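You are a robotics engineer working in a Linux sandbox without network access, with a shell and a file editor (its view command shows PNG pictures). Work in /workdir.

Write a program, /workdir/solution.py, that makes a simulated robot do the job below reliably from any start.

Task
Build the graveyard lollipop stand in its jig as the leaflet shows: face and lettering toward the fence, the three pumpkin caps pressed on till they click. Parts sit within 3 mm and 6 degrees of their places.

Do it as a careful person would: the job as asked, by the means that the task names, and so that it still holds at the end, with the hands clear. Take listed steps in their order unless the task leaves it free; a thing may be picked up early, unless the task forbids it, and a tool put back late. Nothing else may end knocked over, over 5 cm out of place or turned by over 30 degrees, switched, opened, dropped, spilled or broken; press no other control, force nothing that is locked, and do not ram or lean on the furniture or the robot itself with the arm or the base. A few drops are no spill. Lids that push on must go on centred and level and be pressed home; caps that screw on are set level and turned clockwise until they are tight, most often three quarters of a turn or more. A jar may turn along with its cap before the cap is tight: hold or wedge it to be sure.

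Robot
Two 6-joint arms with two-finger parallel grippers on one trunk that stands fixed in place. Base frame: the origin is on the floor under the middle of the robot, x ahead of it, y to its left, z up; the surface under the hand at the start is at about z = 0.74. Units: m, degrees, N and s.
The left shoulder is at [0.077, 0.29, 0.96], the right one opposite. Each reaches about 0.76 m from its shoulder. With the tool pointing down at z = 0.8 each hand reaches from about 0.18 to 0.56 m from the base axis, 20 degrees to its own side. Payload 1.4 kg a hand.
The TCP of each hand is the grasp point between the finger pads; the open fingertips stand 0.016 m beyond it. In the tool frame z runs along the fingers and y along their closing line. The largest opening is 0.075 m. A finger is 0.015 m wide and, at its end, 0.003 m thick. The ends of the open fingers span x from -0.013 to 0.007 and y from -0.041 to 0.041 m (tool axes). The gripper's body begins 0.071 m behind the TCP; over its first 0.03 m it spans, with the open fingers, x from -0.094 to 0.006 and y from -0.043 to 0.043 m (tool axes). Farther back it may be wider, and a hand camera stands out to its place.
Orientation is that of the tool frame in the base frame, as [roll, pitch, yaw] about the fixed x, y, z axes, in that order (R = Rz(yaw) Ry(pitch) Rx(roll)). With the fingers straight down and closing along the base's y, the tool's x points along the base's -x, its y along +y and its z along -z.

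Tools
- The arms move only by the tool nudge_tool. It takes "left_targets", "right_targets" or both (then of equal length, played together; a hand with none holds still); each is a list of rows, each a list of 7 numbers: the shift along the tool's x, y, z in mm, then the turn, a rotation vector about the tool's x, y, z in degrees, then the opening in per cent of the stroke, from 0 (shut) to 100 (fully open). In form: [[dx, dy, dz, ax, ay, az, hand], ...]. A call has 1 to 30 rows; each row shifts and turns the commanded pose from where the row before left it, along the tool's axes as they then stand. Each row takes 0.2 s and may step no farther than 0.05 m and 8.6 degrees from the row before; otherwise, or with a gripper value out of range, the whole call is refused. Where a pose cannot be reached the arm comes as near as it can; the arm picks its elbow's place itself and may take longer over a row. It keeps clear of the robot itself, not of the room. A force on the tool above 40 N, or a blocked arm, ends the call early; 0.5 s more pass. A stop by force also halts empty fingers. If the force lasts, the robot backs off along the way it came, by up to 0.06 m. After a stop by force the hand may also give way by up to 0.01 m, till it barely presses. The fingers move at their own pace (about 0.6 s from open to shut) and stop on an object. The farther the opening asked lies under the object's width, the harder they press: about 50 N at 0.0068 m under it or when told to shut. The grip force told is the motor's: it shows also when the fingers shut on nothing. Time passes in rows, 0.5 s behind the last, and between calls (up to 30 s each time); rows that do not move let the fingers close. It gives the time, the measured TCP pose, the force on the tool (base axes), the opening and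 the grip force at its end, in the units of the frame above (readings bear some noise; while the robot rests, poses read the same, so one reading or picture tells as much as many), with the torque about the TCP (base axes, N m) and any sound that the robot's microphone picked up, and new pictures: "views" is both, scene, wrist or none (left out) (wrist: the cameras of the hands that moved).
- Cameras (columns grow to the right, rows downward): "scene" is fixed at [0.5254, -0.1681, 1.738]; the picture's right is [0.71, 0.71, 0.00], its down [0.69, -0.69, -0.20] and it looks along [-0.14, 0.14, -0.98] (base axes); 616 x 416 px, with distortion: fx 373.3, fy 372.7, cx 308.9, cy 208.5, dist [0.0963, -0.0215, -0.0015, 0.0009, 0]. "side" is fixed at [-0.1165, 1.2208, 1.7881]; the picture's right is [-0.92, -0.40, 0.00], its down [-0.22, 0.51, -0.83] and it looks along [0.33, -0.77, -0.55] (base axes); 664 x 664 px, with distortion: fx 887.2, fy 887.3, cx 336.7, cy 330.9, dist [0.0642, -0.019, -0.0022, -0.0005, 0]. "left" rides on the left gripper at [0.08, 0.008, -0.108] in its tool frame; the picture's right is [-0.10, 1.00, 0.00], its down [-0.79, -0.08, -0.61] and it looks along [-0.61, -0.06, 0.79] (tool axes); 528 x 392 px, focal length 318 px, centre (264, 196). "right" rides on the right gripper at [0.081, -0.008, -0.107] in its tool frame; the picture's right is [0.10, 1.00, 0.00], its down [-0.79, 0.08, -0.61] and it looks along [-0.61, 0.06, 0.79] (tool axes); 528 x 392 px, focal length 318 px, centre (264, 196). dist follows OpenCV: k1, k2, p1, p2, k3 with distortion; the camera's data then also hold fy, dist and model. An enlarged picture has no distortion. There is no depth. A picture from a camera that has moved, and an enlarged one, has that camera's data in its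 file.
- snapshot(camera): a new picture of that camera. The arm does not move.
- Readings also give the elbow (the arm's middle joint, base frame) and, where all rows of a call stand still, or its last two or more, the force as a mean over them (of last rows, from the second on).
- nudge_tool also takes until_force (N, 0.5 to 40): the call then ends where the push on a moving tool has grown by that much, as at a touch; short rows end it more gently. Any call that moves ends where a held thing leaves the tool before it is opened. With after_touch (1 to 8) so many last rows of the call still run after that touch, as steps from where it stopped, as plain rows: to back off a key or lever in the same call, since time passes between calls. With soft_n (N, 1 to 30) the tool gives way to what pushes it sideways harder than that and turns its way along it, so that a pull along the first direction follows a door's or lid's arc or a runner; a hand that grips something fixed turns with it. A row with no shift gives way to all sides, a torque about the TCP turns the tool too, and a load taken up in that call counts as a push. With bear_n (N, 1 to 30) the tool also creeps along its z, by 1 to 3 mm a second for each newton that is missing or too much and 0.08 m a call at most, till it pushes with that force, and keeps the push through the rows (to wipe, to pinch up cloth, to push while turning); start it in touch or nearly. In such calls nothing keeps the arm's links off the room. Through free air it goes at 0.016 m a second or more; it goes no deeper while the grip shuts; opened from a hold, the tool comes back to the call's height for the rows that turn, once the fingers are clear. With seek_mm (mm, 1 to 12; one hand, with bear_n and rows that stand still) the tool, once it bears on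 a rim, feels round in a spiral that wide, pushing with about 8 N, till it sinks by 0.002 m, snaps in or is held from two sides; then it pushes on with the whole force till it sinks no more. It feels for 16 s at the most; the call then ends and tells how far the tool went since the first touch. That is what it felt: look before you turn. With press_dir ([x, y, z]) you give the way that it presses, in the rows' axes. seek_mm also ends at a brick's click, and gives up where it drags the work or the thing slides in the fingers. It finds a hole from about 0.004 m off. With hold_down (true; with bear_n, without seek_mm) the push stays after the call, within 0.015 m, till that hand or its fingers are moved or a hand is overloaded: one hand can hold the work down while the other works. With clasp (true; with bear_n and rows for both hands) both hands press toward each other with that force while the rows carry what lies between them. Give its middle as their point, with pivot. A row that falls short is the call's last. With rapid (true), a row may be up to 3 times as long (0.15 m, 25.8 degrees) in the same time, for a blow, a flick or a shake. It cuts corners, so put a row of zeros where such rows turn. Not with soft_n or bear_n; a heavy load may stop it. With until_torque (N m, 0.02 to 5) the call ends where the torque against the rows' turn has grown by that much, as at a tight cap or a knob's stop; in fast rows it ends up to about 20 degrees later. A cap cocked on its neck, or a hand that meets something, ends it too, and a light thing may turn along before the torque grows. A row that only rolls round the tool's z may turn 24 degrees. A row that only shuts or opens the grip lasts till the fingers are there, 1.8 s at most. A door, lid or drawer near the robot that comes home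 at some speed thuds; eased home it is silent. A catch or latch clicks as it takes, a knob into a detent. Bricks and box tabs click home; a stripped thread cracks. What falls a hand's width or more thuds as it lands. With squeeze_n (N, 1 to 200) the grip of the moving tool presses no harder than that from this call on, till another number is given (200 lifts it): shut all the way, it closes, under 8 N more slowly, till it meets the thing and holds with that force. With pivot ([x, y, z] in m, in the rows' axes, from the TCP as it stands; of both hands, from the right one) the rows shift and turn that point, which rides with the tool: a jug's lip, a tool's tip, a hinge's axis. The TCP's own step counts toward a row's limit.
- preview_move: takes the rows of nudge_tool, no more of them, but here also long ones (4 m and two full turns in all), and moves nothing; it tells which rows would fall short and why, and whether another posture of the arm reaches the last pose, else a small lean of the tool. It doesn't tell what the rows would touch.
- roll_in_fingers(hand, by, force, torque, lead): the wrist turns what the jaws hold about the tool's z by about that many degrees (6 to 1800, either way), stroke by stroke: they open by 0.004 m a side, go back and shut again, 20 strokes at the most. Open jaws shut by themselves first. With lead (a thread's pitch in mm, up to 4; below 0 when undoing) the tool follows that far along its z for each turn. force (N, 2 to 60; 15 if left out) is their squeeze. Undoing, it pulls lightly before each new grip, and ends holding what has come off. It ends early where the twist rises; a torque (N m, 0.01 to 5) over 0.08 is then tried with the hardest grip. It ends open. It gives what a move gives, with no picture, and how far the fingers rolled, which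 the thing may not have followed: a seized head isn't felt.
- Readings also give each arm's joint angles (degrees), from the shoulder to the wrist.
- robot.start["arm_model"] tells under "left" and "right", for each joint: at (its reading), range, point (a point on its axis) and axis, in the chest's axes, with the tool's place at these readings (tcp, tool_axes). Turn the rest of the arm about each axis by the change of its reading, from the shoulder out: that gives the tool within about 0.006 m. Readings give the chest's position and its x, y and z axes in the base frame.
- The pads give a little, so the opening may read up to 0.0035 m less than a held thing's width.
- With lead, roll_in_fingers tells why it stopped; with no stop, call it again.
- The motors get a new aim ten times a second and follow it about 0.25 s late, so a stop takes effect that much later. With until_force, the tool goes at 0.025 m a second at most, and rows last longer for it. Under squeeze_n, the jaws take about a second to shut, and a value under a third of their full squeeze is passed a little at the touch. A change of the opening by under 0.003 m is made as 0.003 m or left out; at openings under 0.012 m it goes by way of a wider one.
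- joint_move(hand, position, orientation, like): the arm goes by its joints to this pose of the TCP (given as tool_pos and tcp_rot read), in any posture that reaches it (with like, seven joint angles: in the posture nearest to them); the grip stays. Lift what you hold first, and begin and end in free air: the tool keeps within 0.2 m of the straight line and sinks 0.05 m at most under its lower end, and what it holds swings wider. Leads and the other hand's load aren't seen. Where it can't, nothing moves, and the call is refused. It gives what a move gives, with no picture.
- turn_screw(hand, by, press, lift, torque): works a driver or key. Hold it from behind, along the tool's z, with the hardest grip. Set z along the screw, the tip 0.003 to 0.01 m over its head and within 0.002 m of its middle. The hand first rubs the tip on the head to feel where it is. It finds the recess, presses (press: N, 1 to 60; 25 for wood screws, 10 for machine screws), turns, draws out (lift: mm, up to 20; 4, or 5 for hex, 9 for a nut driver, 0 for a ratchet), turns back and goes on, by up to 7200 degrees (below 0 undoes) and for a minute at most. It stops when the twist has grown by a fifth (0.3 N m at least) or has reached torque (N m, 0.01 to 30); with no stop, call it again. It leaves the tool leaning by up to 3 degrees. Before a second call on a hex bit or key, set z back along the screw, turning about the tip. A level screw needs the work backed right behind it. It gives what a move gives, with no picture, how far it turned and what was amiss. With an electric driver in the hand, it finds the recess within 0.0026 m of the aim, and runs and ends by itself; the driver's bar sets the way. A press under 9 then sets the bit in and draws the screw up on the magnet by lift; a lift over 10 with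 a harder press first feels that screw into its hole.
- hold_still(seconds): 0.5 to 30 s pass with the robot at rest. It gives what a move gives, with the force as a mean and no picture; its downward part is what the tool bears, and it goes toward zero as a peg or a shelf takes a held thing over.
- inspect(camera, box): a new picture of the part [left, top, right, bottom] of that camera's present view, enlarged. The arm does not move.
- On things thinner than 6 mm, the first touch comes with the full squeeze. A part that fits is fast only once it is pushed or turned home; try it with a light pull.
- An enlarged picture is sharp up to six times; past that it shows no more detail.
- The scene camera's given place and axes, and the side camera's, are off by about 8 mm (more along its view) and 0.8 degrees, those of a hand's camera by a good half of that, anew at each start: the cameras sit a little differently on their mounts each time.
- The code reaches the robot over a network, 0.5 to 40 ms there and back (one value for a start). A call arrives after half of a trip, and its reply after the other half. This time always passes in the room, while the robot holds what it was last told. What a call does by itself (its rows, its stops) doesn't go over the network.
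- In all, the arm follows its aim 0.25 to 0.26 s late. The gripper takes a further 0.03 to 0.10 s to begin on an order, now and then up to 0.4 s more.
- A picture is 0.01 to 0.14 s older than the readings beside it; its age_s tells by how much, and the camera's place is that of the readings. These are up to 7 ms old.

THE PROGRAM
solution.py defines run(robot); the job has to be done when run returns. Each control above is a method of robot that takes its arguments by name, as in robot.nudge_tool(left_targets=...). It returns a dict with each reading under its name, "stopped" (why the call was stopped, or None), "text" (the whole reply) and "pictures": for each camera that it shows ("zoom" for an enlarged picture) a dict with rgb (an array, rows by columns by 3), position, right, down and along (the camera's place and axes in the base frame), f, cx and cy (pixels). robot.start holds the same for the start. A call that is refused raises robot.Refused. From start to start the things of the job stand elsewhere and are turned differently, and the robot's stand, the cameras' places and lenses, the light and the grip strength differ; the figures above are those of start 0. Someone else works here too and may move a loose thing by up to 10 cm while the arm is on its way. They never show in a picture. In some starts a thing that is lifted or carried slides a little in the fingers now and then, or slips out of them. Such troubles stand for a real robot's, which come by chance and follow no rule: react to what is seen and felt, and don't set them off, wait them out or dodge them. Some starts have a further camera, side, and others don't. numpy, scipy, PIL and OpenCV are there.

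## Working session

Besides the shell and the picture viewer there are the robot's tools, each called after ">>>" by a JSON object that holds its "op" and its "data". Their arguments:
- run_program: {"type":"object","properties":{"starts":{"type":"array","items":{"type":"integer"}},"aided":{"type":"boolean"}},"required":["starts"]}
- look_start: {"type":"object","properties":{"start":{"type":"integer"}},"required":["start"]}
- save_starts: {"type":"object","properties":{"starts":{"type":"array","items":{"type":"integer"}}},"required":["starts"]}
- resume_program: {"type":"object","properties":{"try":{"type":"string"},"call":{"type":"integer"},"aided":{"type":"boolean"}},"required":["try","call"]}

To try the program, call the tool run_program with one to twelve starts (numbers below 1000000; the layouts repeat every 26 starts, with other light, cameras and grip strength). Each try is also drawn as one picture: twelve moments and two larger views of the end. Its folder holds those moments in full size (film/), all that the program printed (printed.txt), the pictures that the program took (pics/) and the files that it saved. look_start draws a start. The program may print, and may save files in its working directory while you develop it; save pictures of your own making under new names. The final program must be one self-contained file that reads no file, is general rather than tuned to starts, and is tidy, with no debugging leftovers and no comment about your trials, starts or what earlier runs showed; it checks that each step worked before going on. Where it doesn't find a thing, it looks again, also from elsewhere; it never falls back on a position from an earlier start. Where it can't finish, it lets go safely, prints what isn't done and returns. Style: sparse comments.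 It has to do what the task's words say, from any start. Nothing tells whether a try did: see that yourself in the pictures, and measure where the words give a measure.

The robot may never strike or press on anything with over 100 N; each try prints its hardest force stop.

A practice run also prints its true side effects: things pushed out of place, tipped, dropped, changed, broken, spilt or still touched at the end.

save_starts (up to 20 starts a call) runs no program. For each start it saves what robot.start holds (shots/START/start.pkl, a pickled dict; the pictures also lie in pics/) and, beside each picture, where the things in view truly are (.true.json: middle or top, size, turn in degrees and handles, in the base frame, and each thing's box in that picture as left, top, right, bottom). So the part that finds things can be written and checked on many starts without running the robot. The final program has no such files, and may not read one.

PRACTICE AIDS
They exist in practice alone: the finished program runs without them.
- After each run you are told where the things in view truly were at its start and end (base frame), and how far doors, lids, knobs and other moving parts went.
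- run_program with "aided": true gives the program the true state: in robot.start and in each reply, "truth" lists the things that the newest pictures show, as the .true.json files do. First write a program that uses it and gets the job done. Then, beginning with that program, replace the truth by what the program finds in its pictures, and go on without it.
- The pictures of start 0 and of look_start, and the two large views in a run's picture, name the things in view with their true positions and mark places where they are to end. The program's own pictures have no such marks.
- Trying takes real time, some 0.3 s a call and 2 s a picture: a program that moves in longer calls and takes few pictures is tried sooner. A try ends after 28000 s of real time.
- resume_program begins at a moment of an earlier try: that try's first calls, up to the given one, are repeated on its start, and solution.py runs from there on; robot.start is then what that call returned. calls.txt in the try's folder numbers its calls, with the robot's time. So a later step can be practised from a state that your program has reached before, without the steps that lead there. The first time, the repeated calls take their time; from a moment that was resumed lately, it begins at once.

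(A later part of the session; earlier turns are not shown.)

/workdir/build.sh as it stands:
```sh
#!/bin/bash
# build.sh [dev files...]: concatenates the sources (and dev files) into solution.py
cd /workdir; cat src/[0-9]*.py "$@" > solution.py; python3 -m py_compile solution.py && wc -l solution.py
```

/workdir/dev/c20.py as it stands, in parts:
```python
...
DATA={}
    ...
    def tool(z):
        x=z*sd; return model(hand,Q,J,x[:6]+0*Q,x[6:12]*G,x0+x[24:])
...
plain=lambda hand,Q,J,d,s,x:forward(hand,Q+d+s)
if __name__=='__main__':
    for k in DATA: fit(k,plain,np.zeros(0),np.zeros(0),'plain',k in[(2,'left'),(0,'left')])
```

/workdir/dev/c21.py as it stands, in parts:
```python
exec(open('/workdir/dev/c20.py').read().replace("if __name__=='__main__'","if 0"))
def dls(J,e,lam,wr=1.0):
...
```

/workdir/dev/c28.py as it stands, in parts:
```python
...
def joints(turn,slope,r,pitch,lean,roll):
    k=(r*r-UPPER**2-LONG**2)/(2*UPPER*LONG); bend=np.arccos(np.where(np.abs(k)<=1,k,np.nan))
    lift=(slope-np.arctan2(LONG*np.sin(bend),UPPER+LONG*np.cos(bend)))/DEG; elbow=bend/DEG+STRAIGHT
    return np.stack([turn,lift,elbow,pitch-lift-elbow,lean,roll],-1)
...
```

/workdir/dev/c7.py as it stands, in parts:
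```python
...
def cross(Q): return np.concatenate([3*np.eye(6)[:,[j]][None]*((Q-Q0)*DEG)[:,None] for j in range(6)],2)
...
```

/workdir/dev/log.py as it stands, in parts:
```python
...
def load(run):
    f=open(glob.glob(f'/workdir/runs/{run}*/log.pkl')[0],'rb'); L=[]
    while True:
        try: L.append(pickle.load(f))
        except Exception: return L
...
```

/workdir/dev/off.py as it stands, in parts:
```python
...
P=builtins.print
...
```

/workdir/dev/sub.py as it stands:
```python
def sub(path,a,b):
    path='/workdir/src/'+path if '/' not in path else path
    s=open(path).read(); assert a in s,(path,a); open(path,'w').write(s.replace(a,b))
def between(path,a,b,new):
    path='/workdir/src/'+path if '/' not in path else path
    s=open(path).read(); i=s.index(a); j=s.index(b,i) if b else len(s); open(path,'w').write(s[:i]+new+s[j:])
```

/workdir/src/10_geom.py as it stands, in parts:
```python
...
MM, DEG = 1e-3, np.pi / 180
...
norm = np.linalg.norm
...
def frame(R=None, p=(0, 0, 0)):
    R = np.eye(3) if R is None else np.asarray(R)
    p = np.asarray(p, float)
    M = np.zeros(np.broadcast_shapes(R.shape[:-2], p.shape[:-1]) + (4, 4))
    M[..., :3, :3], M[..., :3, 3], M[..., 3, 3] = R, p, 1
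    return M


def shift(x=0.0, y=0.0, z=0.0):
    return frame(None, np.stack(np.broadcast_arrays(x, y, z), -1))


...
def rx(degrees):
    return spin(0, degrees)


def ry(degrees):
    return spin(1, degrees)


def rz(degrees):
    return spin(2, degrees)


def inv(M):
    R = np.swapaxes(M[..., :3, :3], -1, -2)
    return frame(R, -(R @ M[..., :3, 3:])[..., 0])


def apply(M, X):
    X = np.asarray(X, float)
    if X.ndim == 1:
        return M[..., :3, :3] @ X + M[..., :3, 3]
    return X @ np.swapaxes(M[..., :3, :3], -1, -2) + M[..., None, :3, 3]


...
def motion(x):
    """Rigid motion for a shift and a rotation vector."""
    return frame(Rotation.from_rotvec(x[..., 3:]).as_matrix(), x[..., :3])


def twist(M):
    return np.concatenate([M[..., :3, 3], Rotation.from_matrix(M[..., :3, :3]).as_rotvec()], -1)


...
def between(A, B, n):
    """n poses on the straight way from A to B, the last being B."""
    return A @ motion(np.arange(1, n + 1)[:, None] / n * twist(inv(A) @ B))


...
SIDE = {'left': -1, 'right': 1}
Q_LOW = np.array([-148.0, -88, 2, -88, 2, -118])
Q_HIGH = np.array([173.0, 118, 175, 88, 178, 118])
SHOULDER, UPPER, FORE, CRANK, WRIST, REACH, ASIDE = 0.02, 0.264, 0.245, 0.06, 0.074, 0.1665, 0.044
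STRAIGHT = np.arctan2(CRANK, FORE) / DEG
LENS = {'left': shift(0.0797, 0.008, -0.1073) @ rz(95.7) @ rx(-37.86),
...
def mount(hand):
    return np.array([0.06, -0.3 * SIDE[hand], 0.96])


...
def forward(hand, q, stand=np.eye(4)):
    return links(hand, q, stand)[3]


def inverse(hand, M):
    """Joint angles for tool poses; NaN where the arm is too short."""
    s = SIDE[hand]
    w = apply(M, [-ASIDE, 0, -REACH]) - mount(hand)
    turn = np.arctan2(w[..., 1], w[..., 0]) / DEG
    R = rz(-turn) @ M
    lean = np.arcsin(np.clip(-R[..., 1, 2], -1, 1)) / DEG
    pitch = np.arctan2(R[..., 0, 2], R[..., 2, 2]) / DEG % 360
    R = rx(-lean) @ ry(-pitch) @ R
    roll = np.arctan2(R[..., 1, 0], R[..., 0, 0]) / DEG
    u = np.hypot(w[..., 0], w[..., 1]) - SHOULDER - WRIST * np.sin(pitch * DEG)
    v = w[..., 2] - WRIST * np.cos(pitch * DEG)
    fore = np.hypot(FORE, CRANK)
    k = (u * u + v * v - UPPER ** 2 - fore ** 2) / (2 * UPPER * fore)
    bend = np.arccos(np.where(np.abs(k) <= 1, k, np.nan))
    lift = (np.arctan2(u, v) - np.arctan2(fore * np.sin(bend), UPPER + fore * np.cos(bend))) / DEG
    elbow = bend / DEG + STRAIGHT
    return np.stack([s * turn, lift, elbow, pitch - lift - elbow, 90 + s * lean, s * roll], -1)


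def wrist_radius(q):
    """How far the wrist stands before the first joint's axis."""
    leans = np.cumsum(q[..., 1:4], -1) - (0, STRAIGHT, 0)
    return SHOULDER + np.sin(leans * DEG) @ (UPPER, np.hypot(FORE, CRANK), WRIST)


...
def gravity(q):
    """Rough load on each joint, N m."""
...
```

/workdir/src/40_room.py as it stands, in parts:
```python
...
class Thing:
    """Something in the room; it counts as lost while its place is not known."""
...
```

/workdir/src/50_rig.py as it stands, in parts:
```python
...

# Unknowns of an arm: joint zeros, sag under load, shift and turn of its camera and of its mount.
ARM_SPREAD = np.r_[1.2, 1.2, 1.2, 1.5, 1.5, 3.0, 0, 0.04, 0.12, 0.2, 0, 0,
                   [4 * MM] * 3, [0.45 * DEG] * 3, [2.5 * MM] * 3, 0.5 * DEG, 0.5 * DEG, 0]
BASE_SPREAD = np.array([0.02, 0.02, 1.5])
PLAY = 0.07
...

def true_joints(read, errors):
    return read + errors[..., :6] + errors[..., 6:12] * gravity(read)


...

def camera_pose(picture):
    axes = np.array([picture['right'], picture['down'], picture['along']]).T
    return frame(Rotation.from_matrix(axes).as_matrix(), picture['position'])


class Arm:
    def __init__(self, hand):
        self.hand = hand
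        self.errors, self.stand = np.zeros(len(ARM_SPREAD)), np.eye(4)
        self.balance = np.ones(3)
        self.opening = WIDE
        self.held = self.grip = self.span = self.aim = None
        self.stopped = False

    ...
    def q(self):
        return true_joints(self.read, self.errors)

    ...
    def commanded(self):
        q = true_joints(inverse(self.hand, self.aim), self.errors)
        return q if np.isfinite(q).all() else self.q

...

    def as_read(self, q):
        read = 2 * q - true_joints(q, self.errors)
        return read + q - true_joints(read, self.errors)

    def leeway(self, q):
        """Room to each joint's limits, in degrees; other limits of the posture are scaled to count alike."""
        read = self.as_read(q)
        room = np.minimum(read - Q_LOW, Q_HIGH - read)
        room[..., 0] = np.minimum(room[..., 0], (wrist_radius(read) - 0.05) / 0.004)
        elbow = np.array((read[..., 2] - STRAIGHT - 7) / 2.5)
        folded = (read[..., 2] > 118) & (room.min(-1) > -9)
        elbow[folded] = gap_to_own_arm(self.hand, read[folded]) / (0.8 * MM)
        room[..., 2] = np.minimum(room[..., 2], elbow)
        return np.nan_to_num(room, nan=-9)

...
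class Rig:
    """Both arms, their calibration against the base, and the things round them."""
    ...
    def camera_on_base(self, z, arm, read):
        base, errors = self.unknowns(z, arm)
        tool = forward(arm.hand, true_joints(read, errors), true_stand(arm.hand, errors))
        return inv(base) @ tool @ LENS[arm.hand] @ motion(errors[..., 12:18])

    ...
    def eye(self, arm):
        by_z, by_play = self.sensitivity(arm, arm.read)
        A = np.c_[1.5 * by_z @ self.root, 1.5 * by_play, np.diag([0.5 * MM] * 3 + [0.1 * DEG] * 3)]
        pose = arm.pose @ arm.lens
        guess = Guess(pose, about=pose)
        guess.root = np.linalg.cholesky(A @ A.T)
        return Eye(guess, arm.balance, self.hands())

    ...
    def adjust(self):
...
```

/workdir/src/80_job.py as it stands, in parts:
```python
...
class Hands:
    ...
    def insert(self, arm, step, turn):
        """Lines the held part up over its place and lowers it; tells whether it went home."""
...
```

```bash
cd /workdir && cp -r src dev/src_030 && python3 - <<'E'
import sys; sys.path.insert(0,'dev')
from sub import sub, between
between('src/10_geom.py','def inverse(hand, M):','def wrist_radius(q):','''def decompose(hand, M):
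    """For tool poses: first joint, slope and length of the line from shoulder to wrist, pitch, last two joints."""
    s = SIDE[hand]
    w = apply(M, [-ASIDE, 0, -REACH]) - mount(hand)
    turn = np.arctan2(w[..., 1], w[..., 0]) / DEG
    R = rz(-turn) @ M
    lean = np.arcsin(np.clip(-R[..., 1, 2], -1, 1)) / DEG
    pitch = np.arctan2(R[..., 0, 2], R[..., 2, 2]) / DEG % 360
    R = rx(-lean) @ ry(-pitch) @ R
    roll = np.arctan2(R[..., 1, 0], R[..., 0, 0]) / DEG
    u = np.hypot(w[..., 0], w[..., 1]) - SHOULDER - WRIST * np.sin(pitch * DEG)
    v = w[..., 2] - WRIST * np.cos(pitch * DEG)
    return s * turn, np.arctan2(u, v), np.hypot(u, v), pitch, 90 + s * lean, s * roll


def compose(first, slope, length, pitch, fifth, sixth):
    k = (length ** 2 - UPPER ** 2 - LOWER ** 2) / (2 * UPPER * LOWER)
    bend = np.arccos(np.where(np.abs(k) <= 1, k, np.nan))
    lift = (slope - np.arctan2(LOWER * np.sin(bend), UPPER + LOWER * np.cos(bend))) / DEG
    elbow = bend / DEG + STRAIGHT
    return np.stack([first, lift, elbow, pitch - lift - elbow, fifth, sixth], -1)


def inverse(hand, M):
    """Joint angles for tool poses; NaN where the arm is too short."""
    return compose(*decompose(hand, M))


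def displaced(hand, q, by, sign=1):
    """Joint angles with the tool shifted. Along a nearly straight arm the shift fades away."""
    first, slope, length, *rest = decompose(hand, frame(None, sign * by) @ forward(hand, q))
    before = np.sqrt(UPPER ** 2 + LOWER ** 2 + 2 * UPPER * LOWER * np.cos((q[..., 2] - STRAIGHT) * DEG))
    soft = 2 * MM + 0.7 * np.maximum(by[..., 0], 0)
    slack = soft * np.log1p(np.expm1((UPPER + LOWER - before) / soft) * np.exp((before - length) / soft))
    return compose(first, slope, UPPER + LOWER - np.maximum(slack, 1e-9), *rest)


''')
sub('src/10_geom.py',"STRAIGHT = np.arctan2(CRANK, FORE) / DEG","LOWER, STRAIGHT = np.hypot(FORE, CRANK), np.arctan2(CRANK, FORE) / DEG")
sub('src/10_geom.py',"(UPPER, np.hypot(FORE, CRANK), WRIST)","(UPPER, LOWER, WRIST)")
between('src/50_rig.py','# Unknowns of an arm','BASE_SPREAD','''# Unknowns of an arm: joint zeros, sag under load, shift and turn of its camera and of its mount, shift of its tool.
ARM_SPREAD = np.r_[0.5, 0.5, 0.5, 2.6, 1.6, 2.8, 0, 0.025, 0.06, 0.14, 0, 0, [4.5 * MM] * 3, [0.35 * DEG] * 3,
                   [2 * MM] * 3, 0.25 * DEG, 0.3 * DEG, 0, [3.5 * MM] * 3]
SAG = np.array([0, 0.025, 0.04, 0.16, 0, 0])
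UPRIGHT = np.array([0.0, 30, 90, 60, 90, 0])
''')
between('src/50_rig.py','def true_joints(read, errors):','def camera_pose(picture):','''def zero_errors(read, errors):
    return errors[..., :6] + (SAG + errors[..., 6:12]) * gravity(read)


def tool_shift(hand, errors):
    """The shift with which the readings make up for the joint zeros while the tool points down."""
    return errors[..., 24:] + 1.1 * (forward(hand, UPRIGHT) - forward(hand, UPRIGHT + errors[..., :6]))[..., :3, 3]


def true_joints(hand, read, errors):
    return displaced(hand, read + zero_errors(read, errors), tool_shift(hand, errors))


def true_stand(hand, errors):
    at = frame(None, mount(hand))
    return at @ rx(-0.4 * SIDE[hand]) @ ry(-0.35) @ motion(errors[..., 18:24]) @ inv(at)


''')
sub('src/50_rig.py',"self.errors, self.stand = np.zeros(len(ARM_SPREAD)), np.eye(4)","self.errors = np.zeros(len(ARM_SPREAD))\n        self.stand = true_stand(hand, self.errors)")
sub('src/50_rig.py',"return true_joints(self.read, self.errors)","return true_joints(self.hand, self.read, self.errors)")
sub('src/50_rig.py',"q = true_joints(inverse(self.hand, self.aim), self.errors)","q = true_joints(self.hand, inverse(self.hand, self.aim), self.errors)")
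between('src/50_rig.py',"    def as_read(self, q):","        room = np.minimum(read - Q_LOW",'''    def about_read(self, q):
        q = displaced(self.hand, q, tool_shift(self.hand, self.errors), -1)
        return q - zero_errors(q - zero_errors(q, self.errors), self.errors)

    def as_read(self, q):
        read = self.about_read(q)
        return 2 * read - self.about_read(true_joints(self.hand, read, self.errors))

    def leeway(self, q):
        """Room to each joint's limits, in degrees; other limits of the posture are scaled to count alike."""
        read = self.about_read(q)
''')
sub('src/50_rig.py',"(wrist_radius(read) - 0.05) / 0.004)","(np.minimum(wrist_radius(read), wrist_radius(q)) - 0.05) / 0.004)")
sub('src/50_rig.py',"true_joints(read, errors), true_stand","true_joints(arm.hand, read, errors), true_stand")
E
./build.sh dev/trace.py dev/harness.py && cat > dev/c30.py <<'E'
exec(open('/workdir/dev/c20.py').read().replace("if __name__=='__main__'","if 0"))
class R:
    start=pickle.load(open('/workdir/shots/0/start.pkl','rb'))
rng=np.random.default_rng(1)
for s in sorted({k[0] for k in DATA}):
    rig=Rig(R); base=DATA[s,'left'][3]; rig.first_base=shift(*rng.normal(0,.01,2))@base@rz(rng.normal(0,.5)); rig.base=Thing('base',rig.first_base)
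    for arm in rig.arms:
        Q,B,W,_=DATA[s,arm.hand]
        for i in range(12): rig.sightings.append((arm,Q[i],B[i],W[i])); Rig.adjust(rig)
    for arm in rig.arms:
        Q,B,W,_=DATA[s,arm.hand]; r=np.array([twist(b@rig.camera_on_base(rig.z,arm,q)) for q,b in zip(Q,B)])
        at=r[:,:3]+np.cross(r[:,3:],[0,0,0.2]); e=norm(at,axis=1)*1000
        q=true_joints(arm.hand,Q,arm.errors); back=max(norm((forward(arm.hand,f(q))-forward(arm.hand,Q))[:,:3,3],axis=1).max()*1000 for f in [arm.as_read]); rough=np.abs(arm.about_read(q)-Q).max()
        P(s,arm.hand,'base',(rig.base.pose-base)[:2,3]*1000,'off',arm.errors[:6],'c',tool_shift(arm.hand,arm.errors)*1000,'lens',arm.errors[12:15]*1000,'fit',np.sqrt((e[:12]**2).mean()).round(1),'others',e[12:],'back %.2f rough %.2f'%(back,rough))
q=rng.uniform(Q_LOW,Q_HIGH,(3000,6)); t=time.time(); arm.leeway(q); P(time.time()-t); t=time.time()
for _ in range(100): arm.pose
P((time.time()-t)/100)
E
python3 dev/c30.py
```

```text
2700 solution.pyTraceback (most recent call last):
  File "/workdir/dev/c30.py", line 9, in <module>
    for i in range(12): rig.sightings.append((arm,Q[i],B[i],W[i])); Rig.adjust(rig)
                                                                    ~~~~~~~~~~^^^^^
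  File "<string>", line 1028, in adjust
  File "<string>", line 1000, in camera_on_base
  File "<string>", line 850, in true_joints
  File "<string>", line 846, in tool_shift
  File "<string>", line 178, in forward
  File "<string>", line 173, in links
IndexError: index 4 is out of bounds for axis 0 with size 4
```

```bash
cd /workdir && grep -n "UPRIGHT\|LOWER\b" src/*.py | grep -v "10_geom"; sed -i 's/UPRIGHT/DOWNWARD/g' src/50_rig.py; ./build.sh dev/trace.py dev/harness.py && python3 dev/c30.py
```

```text
src/50_rig.py:7:UPRIGHT = np.array([0.0, 30, 90, 60, 90, 0])
src/50_rig.py:23:    return errors[..., 24:] + 1.1 * (forward(hand, UPRIGHT) - forward(hand, UPRIGHT + errors[..., :6]))[..., :3, 3]
src/65_survey.py:4:UPRIGHT, ON_BACK, ON_FRONT = np.eye(4), ry(90), ry(-90)
src/65_survey.py:8:    'pegged': ('bark', 35, [UPRIGHT, ON_BACK]), 'forked': ('bark', 90, [UPRIGHT, ON_BACK]),
src/65_survey.py:9:    'ghost': ('white', 40, [UPRIGHT, ON_BACK, ON_FRONT]), 'cross': ('stone', 49, [UPRIGHT, ON_BACK]),
src/65_survey.py:10:    'round': ('stone', 30, [UPRIGHT, ON_BACK]), 'pointed': ('stone', 30, [UPRIGHT, ON_BACK]),
src/65_survey.py:11:    'post': ('black', 11, [UPRIGHT, ON_BACK]), 'rail': ('black', 4.5, [UPRIGHT, ON_BACK]),
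src/65_survey.py:12:    'cap': ('orange', 9, [UPRIGHT, ON_BACK, ry(145)]), 'leaflet': ('paper', 20, [ry(28.7)]),
src/65_survey.py:13:    'rack': ('pine', 0, [UPRIGHT]), 'tray': ('pine', 0, [UPRIGHT]),
src/65_survey.py:91:        period = 360 / len(PINCHES[kind][1]) if kind in PINCHES and turn is UPRIGHT else 360
src/70_plan.py:285:            yaws = np.arange(0, 360, 20) if turn is not UPRIGHT or len(self.turns) < 3 else np.zeros(1)
src/70_plan.py:286:            for drop in (0.0,) if turn is UPRIGHT else (0.0, 0.012, 0.03):
src/70_plan.py:295:        options = self.ways_to_rest(arm, [turn for turn in LOOKS[kind][2] if turn is not UPRIGHT or kind not in RACK_PLACES])
2700 solution.py
0 left base [ 0.3 -0. ] off [-0.1 -0.2 -0.2  1.4  1.1 -3.5] c [ 2.6 -6.1 -2.9] lens [-3.1 -3.6 -0.1] fit 0.7 others [0.4 1.5 0.7 1.  1.1 0.2 0.7 0.7 0.9 0.4 0.2 0.5] back 0.00 rough 0.00
0 right base [ 0.3 -0. ] off [-0.2 -0.2  0.2 -1.  -1.1  3.5] c [-2.9 -4.6  0.7] lens [ 0.3  5.2 -4.1] fit 0.8 others [1.2 1.3 0.6 0.5 0.2 1.  1.1 0.7 0.9 0.5 1.1 0.7] back 0.00 rough 0.00
1 left base [ 0.6 -0.1] off [ 0.2 -0.1  0.1 -0.   0.6 -3.4] c [ 0.9 -3.1  0.1] lens [-1.5 -2.5  0.9] fit 0.6 others [0.4 0.2 0.6 0.3 0.8 0.6 0.9 0.3 0.5 0.5 1.4 0.6] back 0.00 rough 0.00
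1 right base [ 0.6 -0.1] off [ 0.3 -0.1 -0.1  1.3  0.9 -2. ] c [ 4.7  2.3 -1.6] lens [-0.7 -8.  -8.7] fit 0.5 others [0.4 1.4 1.1 0.7 0.3 0.3 0.9 0.7 0.6 1.1 0.7 0.3] back 0.00 rough 0.00
2 left base [2.5 2.9] off [ 0.  -0.5  0.3  6.1 -0.2  2.3] c [28.   4.2 -8.9] lens [-3.2 -1.6  1.6] fit 1.3 others [1.1 1.5 1.9 2.3 1.5 2.2 1.7 4.2 1.7 1.2 0.8 2.1 0.7 1.8 1.3 1.4 1.7 3. ] back 0.00 rough 0.06
2 right base [2.5 2.9] off [-0.3 -0.   0.3  3.7 -1.6 -2.7] c [20.1  1.6 -1.9] lens [2.3 0.1 4.4] fit 0.8 others [0.3 0.8 2.3 0.8 3.7 0.5] back 0.00 rough 0.03
3 left base [-0.3  0. ] off [ 0.2 -0.2  0.1  0.4 -0.6 -0.3] c [ 2.8  3.2 -1.5] lens [3.3 5.8 3.6] fit 0.5 others [0.3 0.7 0.4 0.2 0.8 0.4 0.7 0.3 0.7 0.3 0.4 0.9] back 0.00 rough 0.00
3 right base [-0.3  0. ] off [ 0.3 -0.1 -0.4 -2.6  2.   1.8] c [-15.3   2.9  -0. ] lens [-2.9 -1.3  2.1] fit 0.5 others [0.6 0.4 0.4 0.5 0.7 0.6 0.3 0.5 0.8 0.8 0.7 0.3] back 0.00 rough 0.00
4 left base [ 1.1 -0.6] off [ 0.   0.1  0.2 -1.9  0.2 -0.5] c [-6.5 -0.7  2.4] lens [-1.9  3.6  1.5] fit 0.6 others [2.3 0.4 0.7 0.7 1.4 0.4 0.7 1.3] back 0.00 rough 0.00
4 right base [ 1.1 -0.6] off [ 0.2 -0.1  0.1  2.5  1.5 -1.9] c [10.5  5.5 -0.7] lens [-3.  -3.9  2.9] fit 1.6 others [1.9 0.6] back 0.00 rough 0.01
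6 left base [-0.1  0. ] off [ 0.1 -0.1  0.3  0.6 -0.1 -0. ] c [3.7 1.8 0.3] lens [-3.5  1.8 -3.1] fit 0.5 others [0.3 0.8 1.  0.2 0.8 0.3 0.8 0.5 0.8 0.1 0.8 1.2] back 0.00 rough 0.00
6 right base [-0.1  0. ] off [ 0.2 -0.1 -0.1  0.3  0.7 -3.3] c [ 0.2  3.6 -0.4] lens [-6.8 -0.3 -7.2] fit 0.7 others [0.9 0.5 0.5 0.8 0.4 0.4 0.8 0.6 0.5 1.1 1.1 0.4] back 0.00 rough 0.00
7 left base [ 0.7 -1. ] off [-0.5 -0.2 -0.1 -0.3 -1.3  1.1] c [-2.4  1.  -1.2] lens [ 0.1  1.9 11.9] fit 0.5 others [0.4 0.2 0.6 0.4 0.7 0.7 0.4 0.2 0.6 0.7 0.4 0.8] back 0.00 rough 0.00
7 right base [ 0.7 -1. ] off [-0.4  0.1 -0.2  1.8 -2.1  3.9] c [ 6.6 -6.4 -0.7] lens [-1.1  3.  -1. ] fit 0.8 others [0.8 1.5 0.2 1.4 0.9 1.  0.8 1.1 0.3 0.7 1.  0.7] back 0.00 rough 0.00
8 left base [0.2 1.8] off [ 0.1 -0.1  0.2  0.9  0.6 -1.1] c [ 4.  -0.2 -1. ] lens [1.8 1.3 1.9] fit 0.5 others [] back 0.00 rough 0.00
8 right base [0.2 1.8] off [-0.3 -0.2  0.1 -0.1 -1.5  0.8] c [-0.1 -2.1 -0.3] lens [1.8 1.1 1. ] fit 0.5 others [] back 0.00 rough 0.00
0.023318052291870117
0.0005390548706054688
```

```bash
cd /workdir && cat src/65_survey.py src/40_room.py
```

```text
# ------------------------------------------------------------------ survey

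BENCH = (-0.37, 0.24), (-0.42, 0.37)
UPRIGHT, ON_BACK, ON_FRONT = np.eye(4), ry(90), ry(-90)

# Per kind: its most telling material, how high that sits on it (mm), and the ways in which it comes to rest.
LOOKS = {
    'pegged': ('bark', 35, [UPRIGHT, ON_BACK]), 'forked': ('bark', 90, [UPRIGHT, ON_BACK]),
    'ghost': ('white', 40, [UPRIGHT, ON_BACK, ON_FRONT]), 'cross': ('stone', 49, [UPRIGHT, ON_BACK]),
    'round': ('stone', 30, [UPRIGHT, ON_BACK]), 'pointed': ('stone', 30, [UPRIGHT, ON_BACK]),
    'post': ('black', 11, [UPRIGHT, ON_BACK]), 'rail': ('black', 4.5, [UPRIGHT, ON_BACK]),
    'cap': ('orange', 9, [UPRIGHT, ON_BACK, ry(145)]), 'leaflet': ('paper', 20, [ry(28.7)]),
    'rack': ('pine', 0, [UPRIGHT]), 'tray': ('pine', 0, [UPRIGHT]),
    **{colour: (colour, 90, [ry(83)]) for colour in STICK_HOLES},
}


def mosaic(robot, wide, X, zoom=3):
    """One sharp picture, pieced together from enlargements, of the part of the scene view that shows the points X."""
    uv = wide.project(X)
    uv = uv[wide.shows(uv, 0)]
    low, high = np.floor(uv.min(0)), np.ceil(uv.max(0))
    size = tuple(int(v) for v in zoom * (high - low))
    f, centre = zoom * wide.f, zoom * (wide.centre - low)

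    def paste(picture, canvas):
        k = f / picture['f']
        corner = centre - 0.5 - k * (np.array([picture['cx'], picture['cy']]) - 0.5)
        return cv2.warpAffine(picture['rgb'], np.c_[k * np.eye(2), corner], size, canvas, cv2.INTER_LINEAR,
                              cv2.BORDER_TRANSPARENT)

    canvas = paste(wide.picture, np.zeros((*size[::-1], 3), np.uint8))
    tile = wide.size / zoom
    rows = np.floor((uv[:, 1] - low[1]) / (tile[1] - 6))
    for row in np.unique(rows):
        u = uv[rows == row, 0]
        for left in np.arange(u.min(), u.max() + 1, tile[0] - 6):
            corner = np.clip((left - 3, low[1] + row * (tile[1] - 6) - 3), 0, wide.size - tile)
            box = [int(v) for v in (*corner, *(corner + tile))]
            canvas = paste(robot.inspect(camera='scene', box=box)['pictures']['zoom'], canvas)
    return View({'rgb': canvas, 'f': f, 'cx': centre[0], 'cy': centre[1]}, wide.eye)


def anchor(kind):
    return np.array([0, 0, LOOKS[kind][1] * MM])


def rested(kind, turn):
    """The pose, so turned, in which a thing stands on the level zero with its anchor over the origin."""
    pose = turn @ frame(None, -anchor(kind))
    return shift(z=-apply(pose, np.vstack(SHAPES[kind].corners))[:, 2].min()) @ pose


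def ground_level(X, supports, inset=0.0):
    """Height of the bench, or of the flat-topped things on it, under the points."""
    level = np.full(X.shape[:-1], TABLE_Z)
    for thing in supports:
        over = (np.abs(apply(inv(thing.pose), X)[..., :2]) < thing.shape.high[:2] - inset).all(-1)
        level[over] = np.maximum(level[over], thing.pose[2, 3])
    return level


def draped(kind, pose, supports):
    """A lying pose, tilted onto whatever it would cut through."""
    a, b = grid(np.arange(-40, 41, 4), np.arange(-40, 41, 4))
    about = frame(None, apply(pose, anchor(kind)))
    poses = about @ rx(a) @ ry(b) @ inv(about) @ pose
    X = apply(poses, SKINS[kind][::2])
    lift = (ground_level(X, supports, 0.002) - X[..., 2]).max(1)
    if pose[2, 2] > 0.7 or lift[len(a) // 2] < 0.003:
        return pose
    k = (lift + 0.1 * MM * np.hypot(a, b)).argmin()
    return shift(z=lift[k]) @ poses[k]


def likely_poses(thing, view, spots, blockers, turns, yaws=None, count=6):
    """The best few resting poses for a thing, by a sweep over the spots (points on what it may lie on)."""
    kind, shape, material = thing.kind, thing.shape, LOOKS[thing.kind][0]
    size = norm(np.vstack(shape.corners) - anchor(kind), axis=1).max()
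    origin, found = view.eye.pose[:3, 3], []
    for turn in turns:
        rest = rested(kind, turn)
        X = spots + apply(rest, anchor(kind))
        uv = view.project(X)
        ij = np.clip(uv, 0, view.size - 1).astype(int)
        fitting = view.colour(material, 2)[ij[:, 1], ij[:, 0]] * view.shows(uv)
        keep = np.argsort(-fitting)[:6000]
        keep = keep[fitting[keep] > (0.25 if material != 'pine' else -1)]
        keep = keep[~hidden(origin, X[keep], [*blockers, *view.eye.blockers])]
        cells = np.floor(spots[keep, :2] / 0.16) @ (1, 100)
        period = 360 / len(PINCHES[kind][1]) if kind in PINCHES and turn is UPRIGHT else 360
        for cell in np.unique(cells):
            at = spots[keep[cells == cell]]
            middle = at[norm(at - at.mean(0), axis=1).argmin()]
            blur = (3 if size < 0.04 else 6) * max(1, round(view.f * MM / norm(middle - origin)))
            for yaw in np.arange(0, period, max(5, 0.008 / size / DEG)) if yaws is None else yaws:
                outline = Outline(shape, frame(None, middle) @ rz(yaw) @ rest, view, (), 60, 300)
                if len(outline):
                    poses = frame(None, at) @ rz(yaw) @ rest
                    score = outline.score(poses, blur) / len(outline)
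                    found += [(score[k], poses[k]) for k in np.argsort(-score)[:4]]
    best = []
    for _, pose in sorted(found, key=lambda entry: -entry[0])[:400]:
        corners = apply(pose, box_points(shape.low, shape.high))
        if all(norm(corners - other, axis=1).max() > 0.008 + size / 5 for _, other in best):
            best.append((pose, corners))
    return [pose for pose, _ in best[:count]]


def best_fit(thing, poses, views, blockers, mm=(3, 3, 1), degrees=(1.5, 1.5, 3)):
    """The fit, begun at one of the poses, that agrees best with the views; None if there is no fair one."""
    fits = [Fit(thing.shape, Guess(pose, mm, degrees, frame(None, apply(pose, anchor(thing.kind)))), views, blockers)
            for pose in poses]
    return max((fit for fit in fits if fit.support > 0.5 and fit.points > 20), key=lambda fit: fit.merit, default=None)


class Survey:
    """Keeps track of the things on the bench with the scene camera."""

    AREAS = {'leaflet': ((0.06, 0.28), (-0.22, 0.22)), 'rack': ((-0.28, 0.14), (-0.38, -0.16)),
             'tray': ((-0.28, 0.18), (0.14, 0.36))}

    def __init__(self, rig, parts, camera, balance):
        self.rig, self.parts, self.camera, self.balance = rig, parts, camera, balance
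        self.holders = {kind: Thing(kind) for kind in self.AREAS}
        self.blocks = Thing('blocks')
        self.phantoms = []
        for part in parts:
            part.racked = part.kind in RACK_PLACES
        rig.things += [*self.holders.values(), self.blocks, *parts]

    def view(self):
        """The whole bench, with the camera's pose tied to the base."""
        rig = self.rig
        picture = straightened(rig.robot.snapshot(camera='scene')['pictures']['scene'])
        eye = Eye(Guess(self.camera, (3, 3, 8), 0.6), self.balance, rig.hands())
        view = mosaic(rig.robot, View(picture, eye), self.spots(*BENCH, 0.02))
        if sight(eye, rig.base.shape, rig.base.pose, [view], rig.blockers(rig.base)):
            self.camera = eye.pose
        return view

    def supports(self):
        return [thing for thing in self.rig.loose() if thing.kind in ('base', 'rack', 'tray')]

    def spots(self, xs, ys, step, supports=()):
        """A grid, given in the base's frame, on the bench and the supports."""
        x, y = grid(np.arange(*xs, step), np.arange(*ys, step))
        X = apply(self.rig.base.pose, np.c_[x, y, 0 * x])
        return np.c_[X[:, :2], ground_level(X, supports)]

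    def confirm(self, thing, view):
        """Marks a thing as lost if the view shows that it has left its place."""
        if not thing.lost:
            guess = Guess(thing.pose, 1.5, 1.0, frame(None, apply(thing.pose, thing.shape.middle)))
            fit = Fit(thing.shape, guess, [view], self.rig.blockers(thing))
            moved = norm(apply(fit.pose, thing.shape.middle) - guess.about[:3, 3]) > 0.005
            thing.lost = fit.points > 20 and (fit.support < 0.4 or moved)

    def find_holder(self, holder, view):
        racked = [part for part in self.parts if part.racked and holder.kind == 'rack']
        pieces = [(material, apply(pose, corners) / MM)
                  for shape, pose in [(holder.shape, np.eye(4))] + [(part.shape, RACK_PLACES[part.kind]) for part in racked]
                  for material, corners in zip(shape.materials, shape.corners)]
        loaded = Thing(holder.kind, shape=Shape(pieces, floor=-1)) if racked else holder
        blockers = self.rig.blockers(holder, *racked)
        poses = likely_poses(loaded, view, self.spots(*self.AREAS[holder.kind], 0.006), blockers, LOOKS[holder.kind][2],
                             np.arange(-36, 37, 3), 4)
        fit = best_fit(loaded, poses, [view], blockers, (3, 3, 0.5), (0.3, 0.3, 3))
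        if fit:
            holder.put(fit.pose)
            for part in racked:
                part.put(fit.pose @ RACK_PLACES[part.kind])
        elif holder.pose is not None:
            holder.lost = False

    def find(self, part, view):
        """Searches a view for a part."""
        spots, turns = self.spots(*BENCH, 0.003, self.supports()), LOOKS[part.kind][2]
        blocked = part.kind == 'rail' and not part.handled
        if blocked:
            spots[:, 2] = TABLE_Z - self.blocks.shape.low[2]
        blockers = self.rig.blockers(self.blocks)
        poses = likely_poses(part, view, spots, blockers, turns[:1] if part.kind in ('cap', 'rail') else turns)
        poses = [draped(part.kind, pose, self.supports()) for pose in poses
                 if all(kind != part.kind or norm(apply(pose, anchor(kind)) - at) > 0.01 for kind, at in self.phantoms)]
        fit = best_fit(part, poses, [view], blockers)
        self.trace(part, fit)
        if fit and fit.merit > 0.42:
            part.put(fit.pose)
            part.racked = False
            if blocked:
                self.blocks.put(fit.pose)

    def trace(self, *what):
        pass

    def update(self, view, wanted):
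        """Checks the holders and the wanted parts, and searches for those that are not where they were."""
        for thing in [*self.holders.values(), *wanted]:
            self.confirm(thing, view)
        racked = [part for part in wanted if part.racked]
        self.holders['rack'].lost |= bool(racked) and all(part.lost for part in racked)
        for holder in self.holders.values():
            if holder.lost:
                self.find_holder(holder, view)
                for part in racked:
                    self.confirm(part, view)
        for part in sorted(wanted, key=lambda part: -part.shape.radius):
            if part.lost:
                self.find(part, view)


# --------------------------------------------------------------- clearance

FAR = 0.025
WIDE = 0.075


class Thing:
    """Something in the room; it counts as lost while its place is not known."""

    def __init__(self, kind, pose=None, shape=None):
        self.kind, self.pose, self.shape = kind, pose, shape or SHAPES[kind]
        self.lost = pose is None
        self.racked = self.handled = False

    def put(self, pose):
        self.pose, self.lost = pose, False


def fixture(pose, x, y, z, kind='fixture'):
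    return Thing(kind, pose, Shape([('wood', block(x, y, z))]))


def zone(pose, x, y, z):
    """Space to keep out of; unlike a fixture it hides nothing."""
    return fixture(pose, x, y, z, 'zone')


def hand_spheres():
    """Rows of x, y, z, radius, and the side to which the sphere moves as the hand opens."""
    rows = []
    for z in (14.5, 11.5, 7.5, 2.5, -4, -11, -19, -29, -41, -56):
        r = np.interp(-z, (-16, 0, 13, 40, 56), (1.5, 3.25, 4.75, 9.5, 13.5))
        back = np.interp(-z, (-16, 32, 53), (-6, -50, -94))
        rows += [(x, side * r, z, r, side * 500) for x in np.linspace(back + r, 6 - r, 5) for side in (-1, 1)]
    rows += [(x, y, -78, 14, 0) for x in np.linspace(-85, -3, 5) for y in np.linspace(-34, 34, 4)]
    rows += [(-44, 0, z, 33, 0) for z in (-112, -140, -168, -196)]
    rows += [(x, 0, -122, 12, 0) for x in (-5, 10, 25, 40, 55, 70)]
    rows += [(87, y, -119, 17, 0) for y in (-9, 9)]
    return np.array(rows) * MM


HAND = hand_spheres()
LIMBS = [np.array(rows) * MM for rows in (
    [(0, 0, z, 45) for z in (100, 180, 264)],
    [(-60, 0, z, 40) for z in (20, 75, 130, 185)],
    [(0, 0, 0, 45), (0, 0, 74, 38), (-40, 0, 74, 38), (-68, 0, 74, 38)])]
OUTERMOST = np.union1d(ConvexHull(HAND[:, :3] + WIDE * HAND[:, 4:] * (0, 1, 0)).vertices, np.arange(20, len(HAND), 7))
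RADII = np.concatenate([HAND[:, 3]] + [limb[:, 3] for limb in LIMBS])


def hand_at(tool, opening):
    return apply(tool, HAND[:, :3] + np.asarray(opening)[..., None, None] * HAND[:, 4:] * (0, 1, 0))


def arm_at(arm, q, opening):
    *frames, tool = links(arm.hand, q, arm.stand)
    return np.concatenate([hand_at(tool, opening)] + [apply(M, limb[:, :3]) for M, limb in zip(frames, LIMBS)], -2)


def gap_to_own_arm(hand, q):
    """Gap that is left before the robot would hold the hand off its own upper arm and mount."""
    upper, _, _, tool = links(hand, q)
    X = hand_at(np.eye(4), WIDE)[OUTERMOST]
    on_arm, on_mount = apply(inv(upper) @ tool, X), apply(tool, X) - mount(hand)
    return (np.minimum(norm(on_arm - np.clip(on_arm, 0, (0, 0, UPPER)), axis=-1) - 0.048,
                       norm(on_mount - np.clip(on_mount, (0, 0, -0.11), 0), axis=-1) - 0.065) - HAND[OUTERMOST, 3]).min(-1)


def gap_to_things(X, radii, things):
    """Least gap between each set of spheres and the things, up to FAR."""
    gap = np.full(len(X), FAR)
    if not len(X):
        return gap
    flat = X.reshape(-1, 3).astype(np.float32)
    tree = cKDTree(flat, balanced_tree=False, compact_nodes=False, leafsize=64)
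    for thing in things:
        shape = thing.shape
        near = np.array(tree.query_ball_point(apply(thing.pose, shape.middle), shape.radius + radii.max() + FAR), int)
        local = apply(inv(thing.pose), flat[near].reshape(-1, 3))
        row, r = near // X.shape[1], radii[near % X.shape[1]]
        close = outside(local, shape.low, shape.high) - r < np.maximum(gap[row], 0)
        np.minimum.at(gap, row[close], shape.distance(local[close]) - r[close])
    return gap


def gap_to_spheres(X, radii, Y, other_radii):
    """Least gap between each set of spheres and the spheres Y."""
    gap = np.empty(len(X))
    for i in range(0, len(X), 40):
        A = X[i:i + 40]
        squares = (A * A).sum(-1)[..., None] + (Y * Y).sum(-1) - 2 * A @ Y.T
        gap[i:i + 40] = ((np.sqrt(np.maximum(squares, 0)) - other_radii).min(-1) - radii).min(-1)
    return gap


def gap_to_room(X, radii, things):
    return np.minimum(gap_to_things(X, radii, things), (X[..., 2] - radii).min(-1) - TABLE_Z + 2 * MM)


def shaded(origin, X, Y, radii):
    """Which of the points X lie behind one of the spheres Y, seen from origin."""
    rays, to = unit(X - origin), Y - origin
    along = rays @ to.T
    return (((to * to).sum(1) - along ** 2 < radii ** 2) & (along > 0)
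            & (along < norm(X - origin, axis=1)[:, None])).any(1)
```

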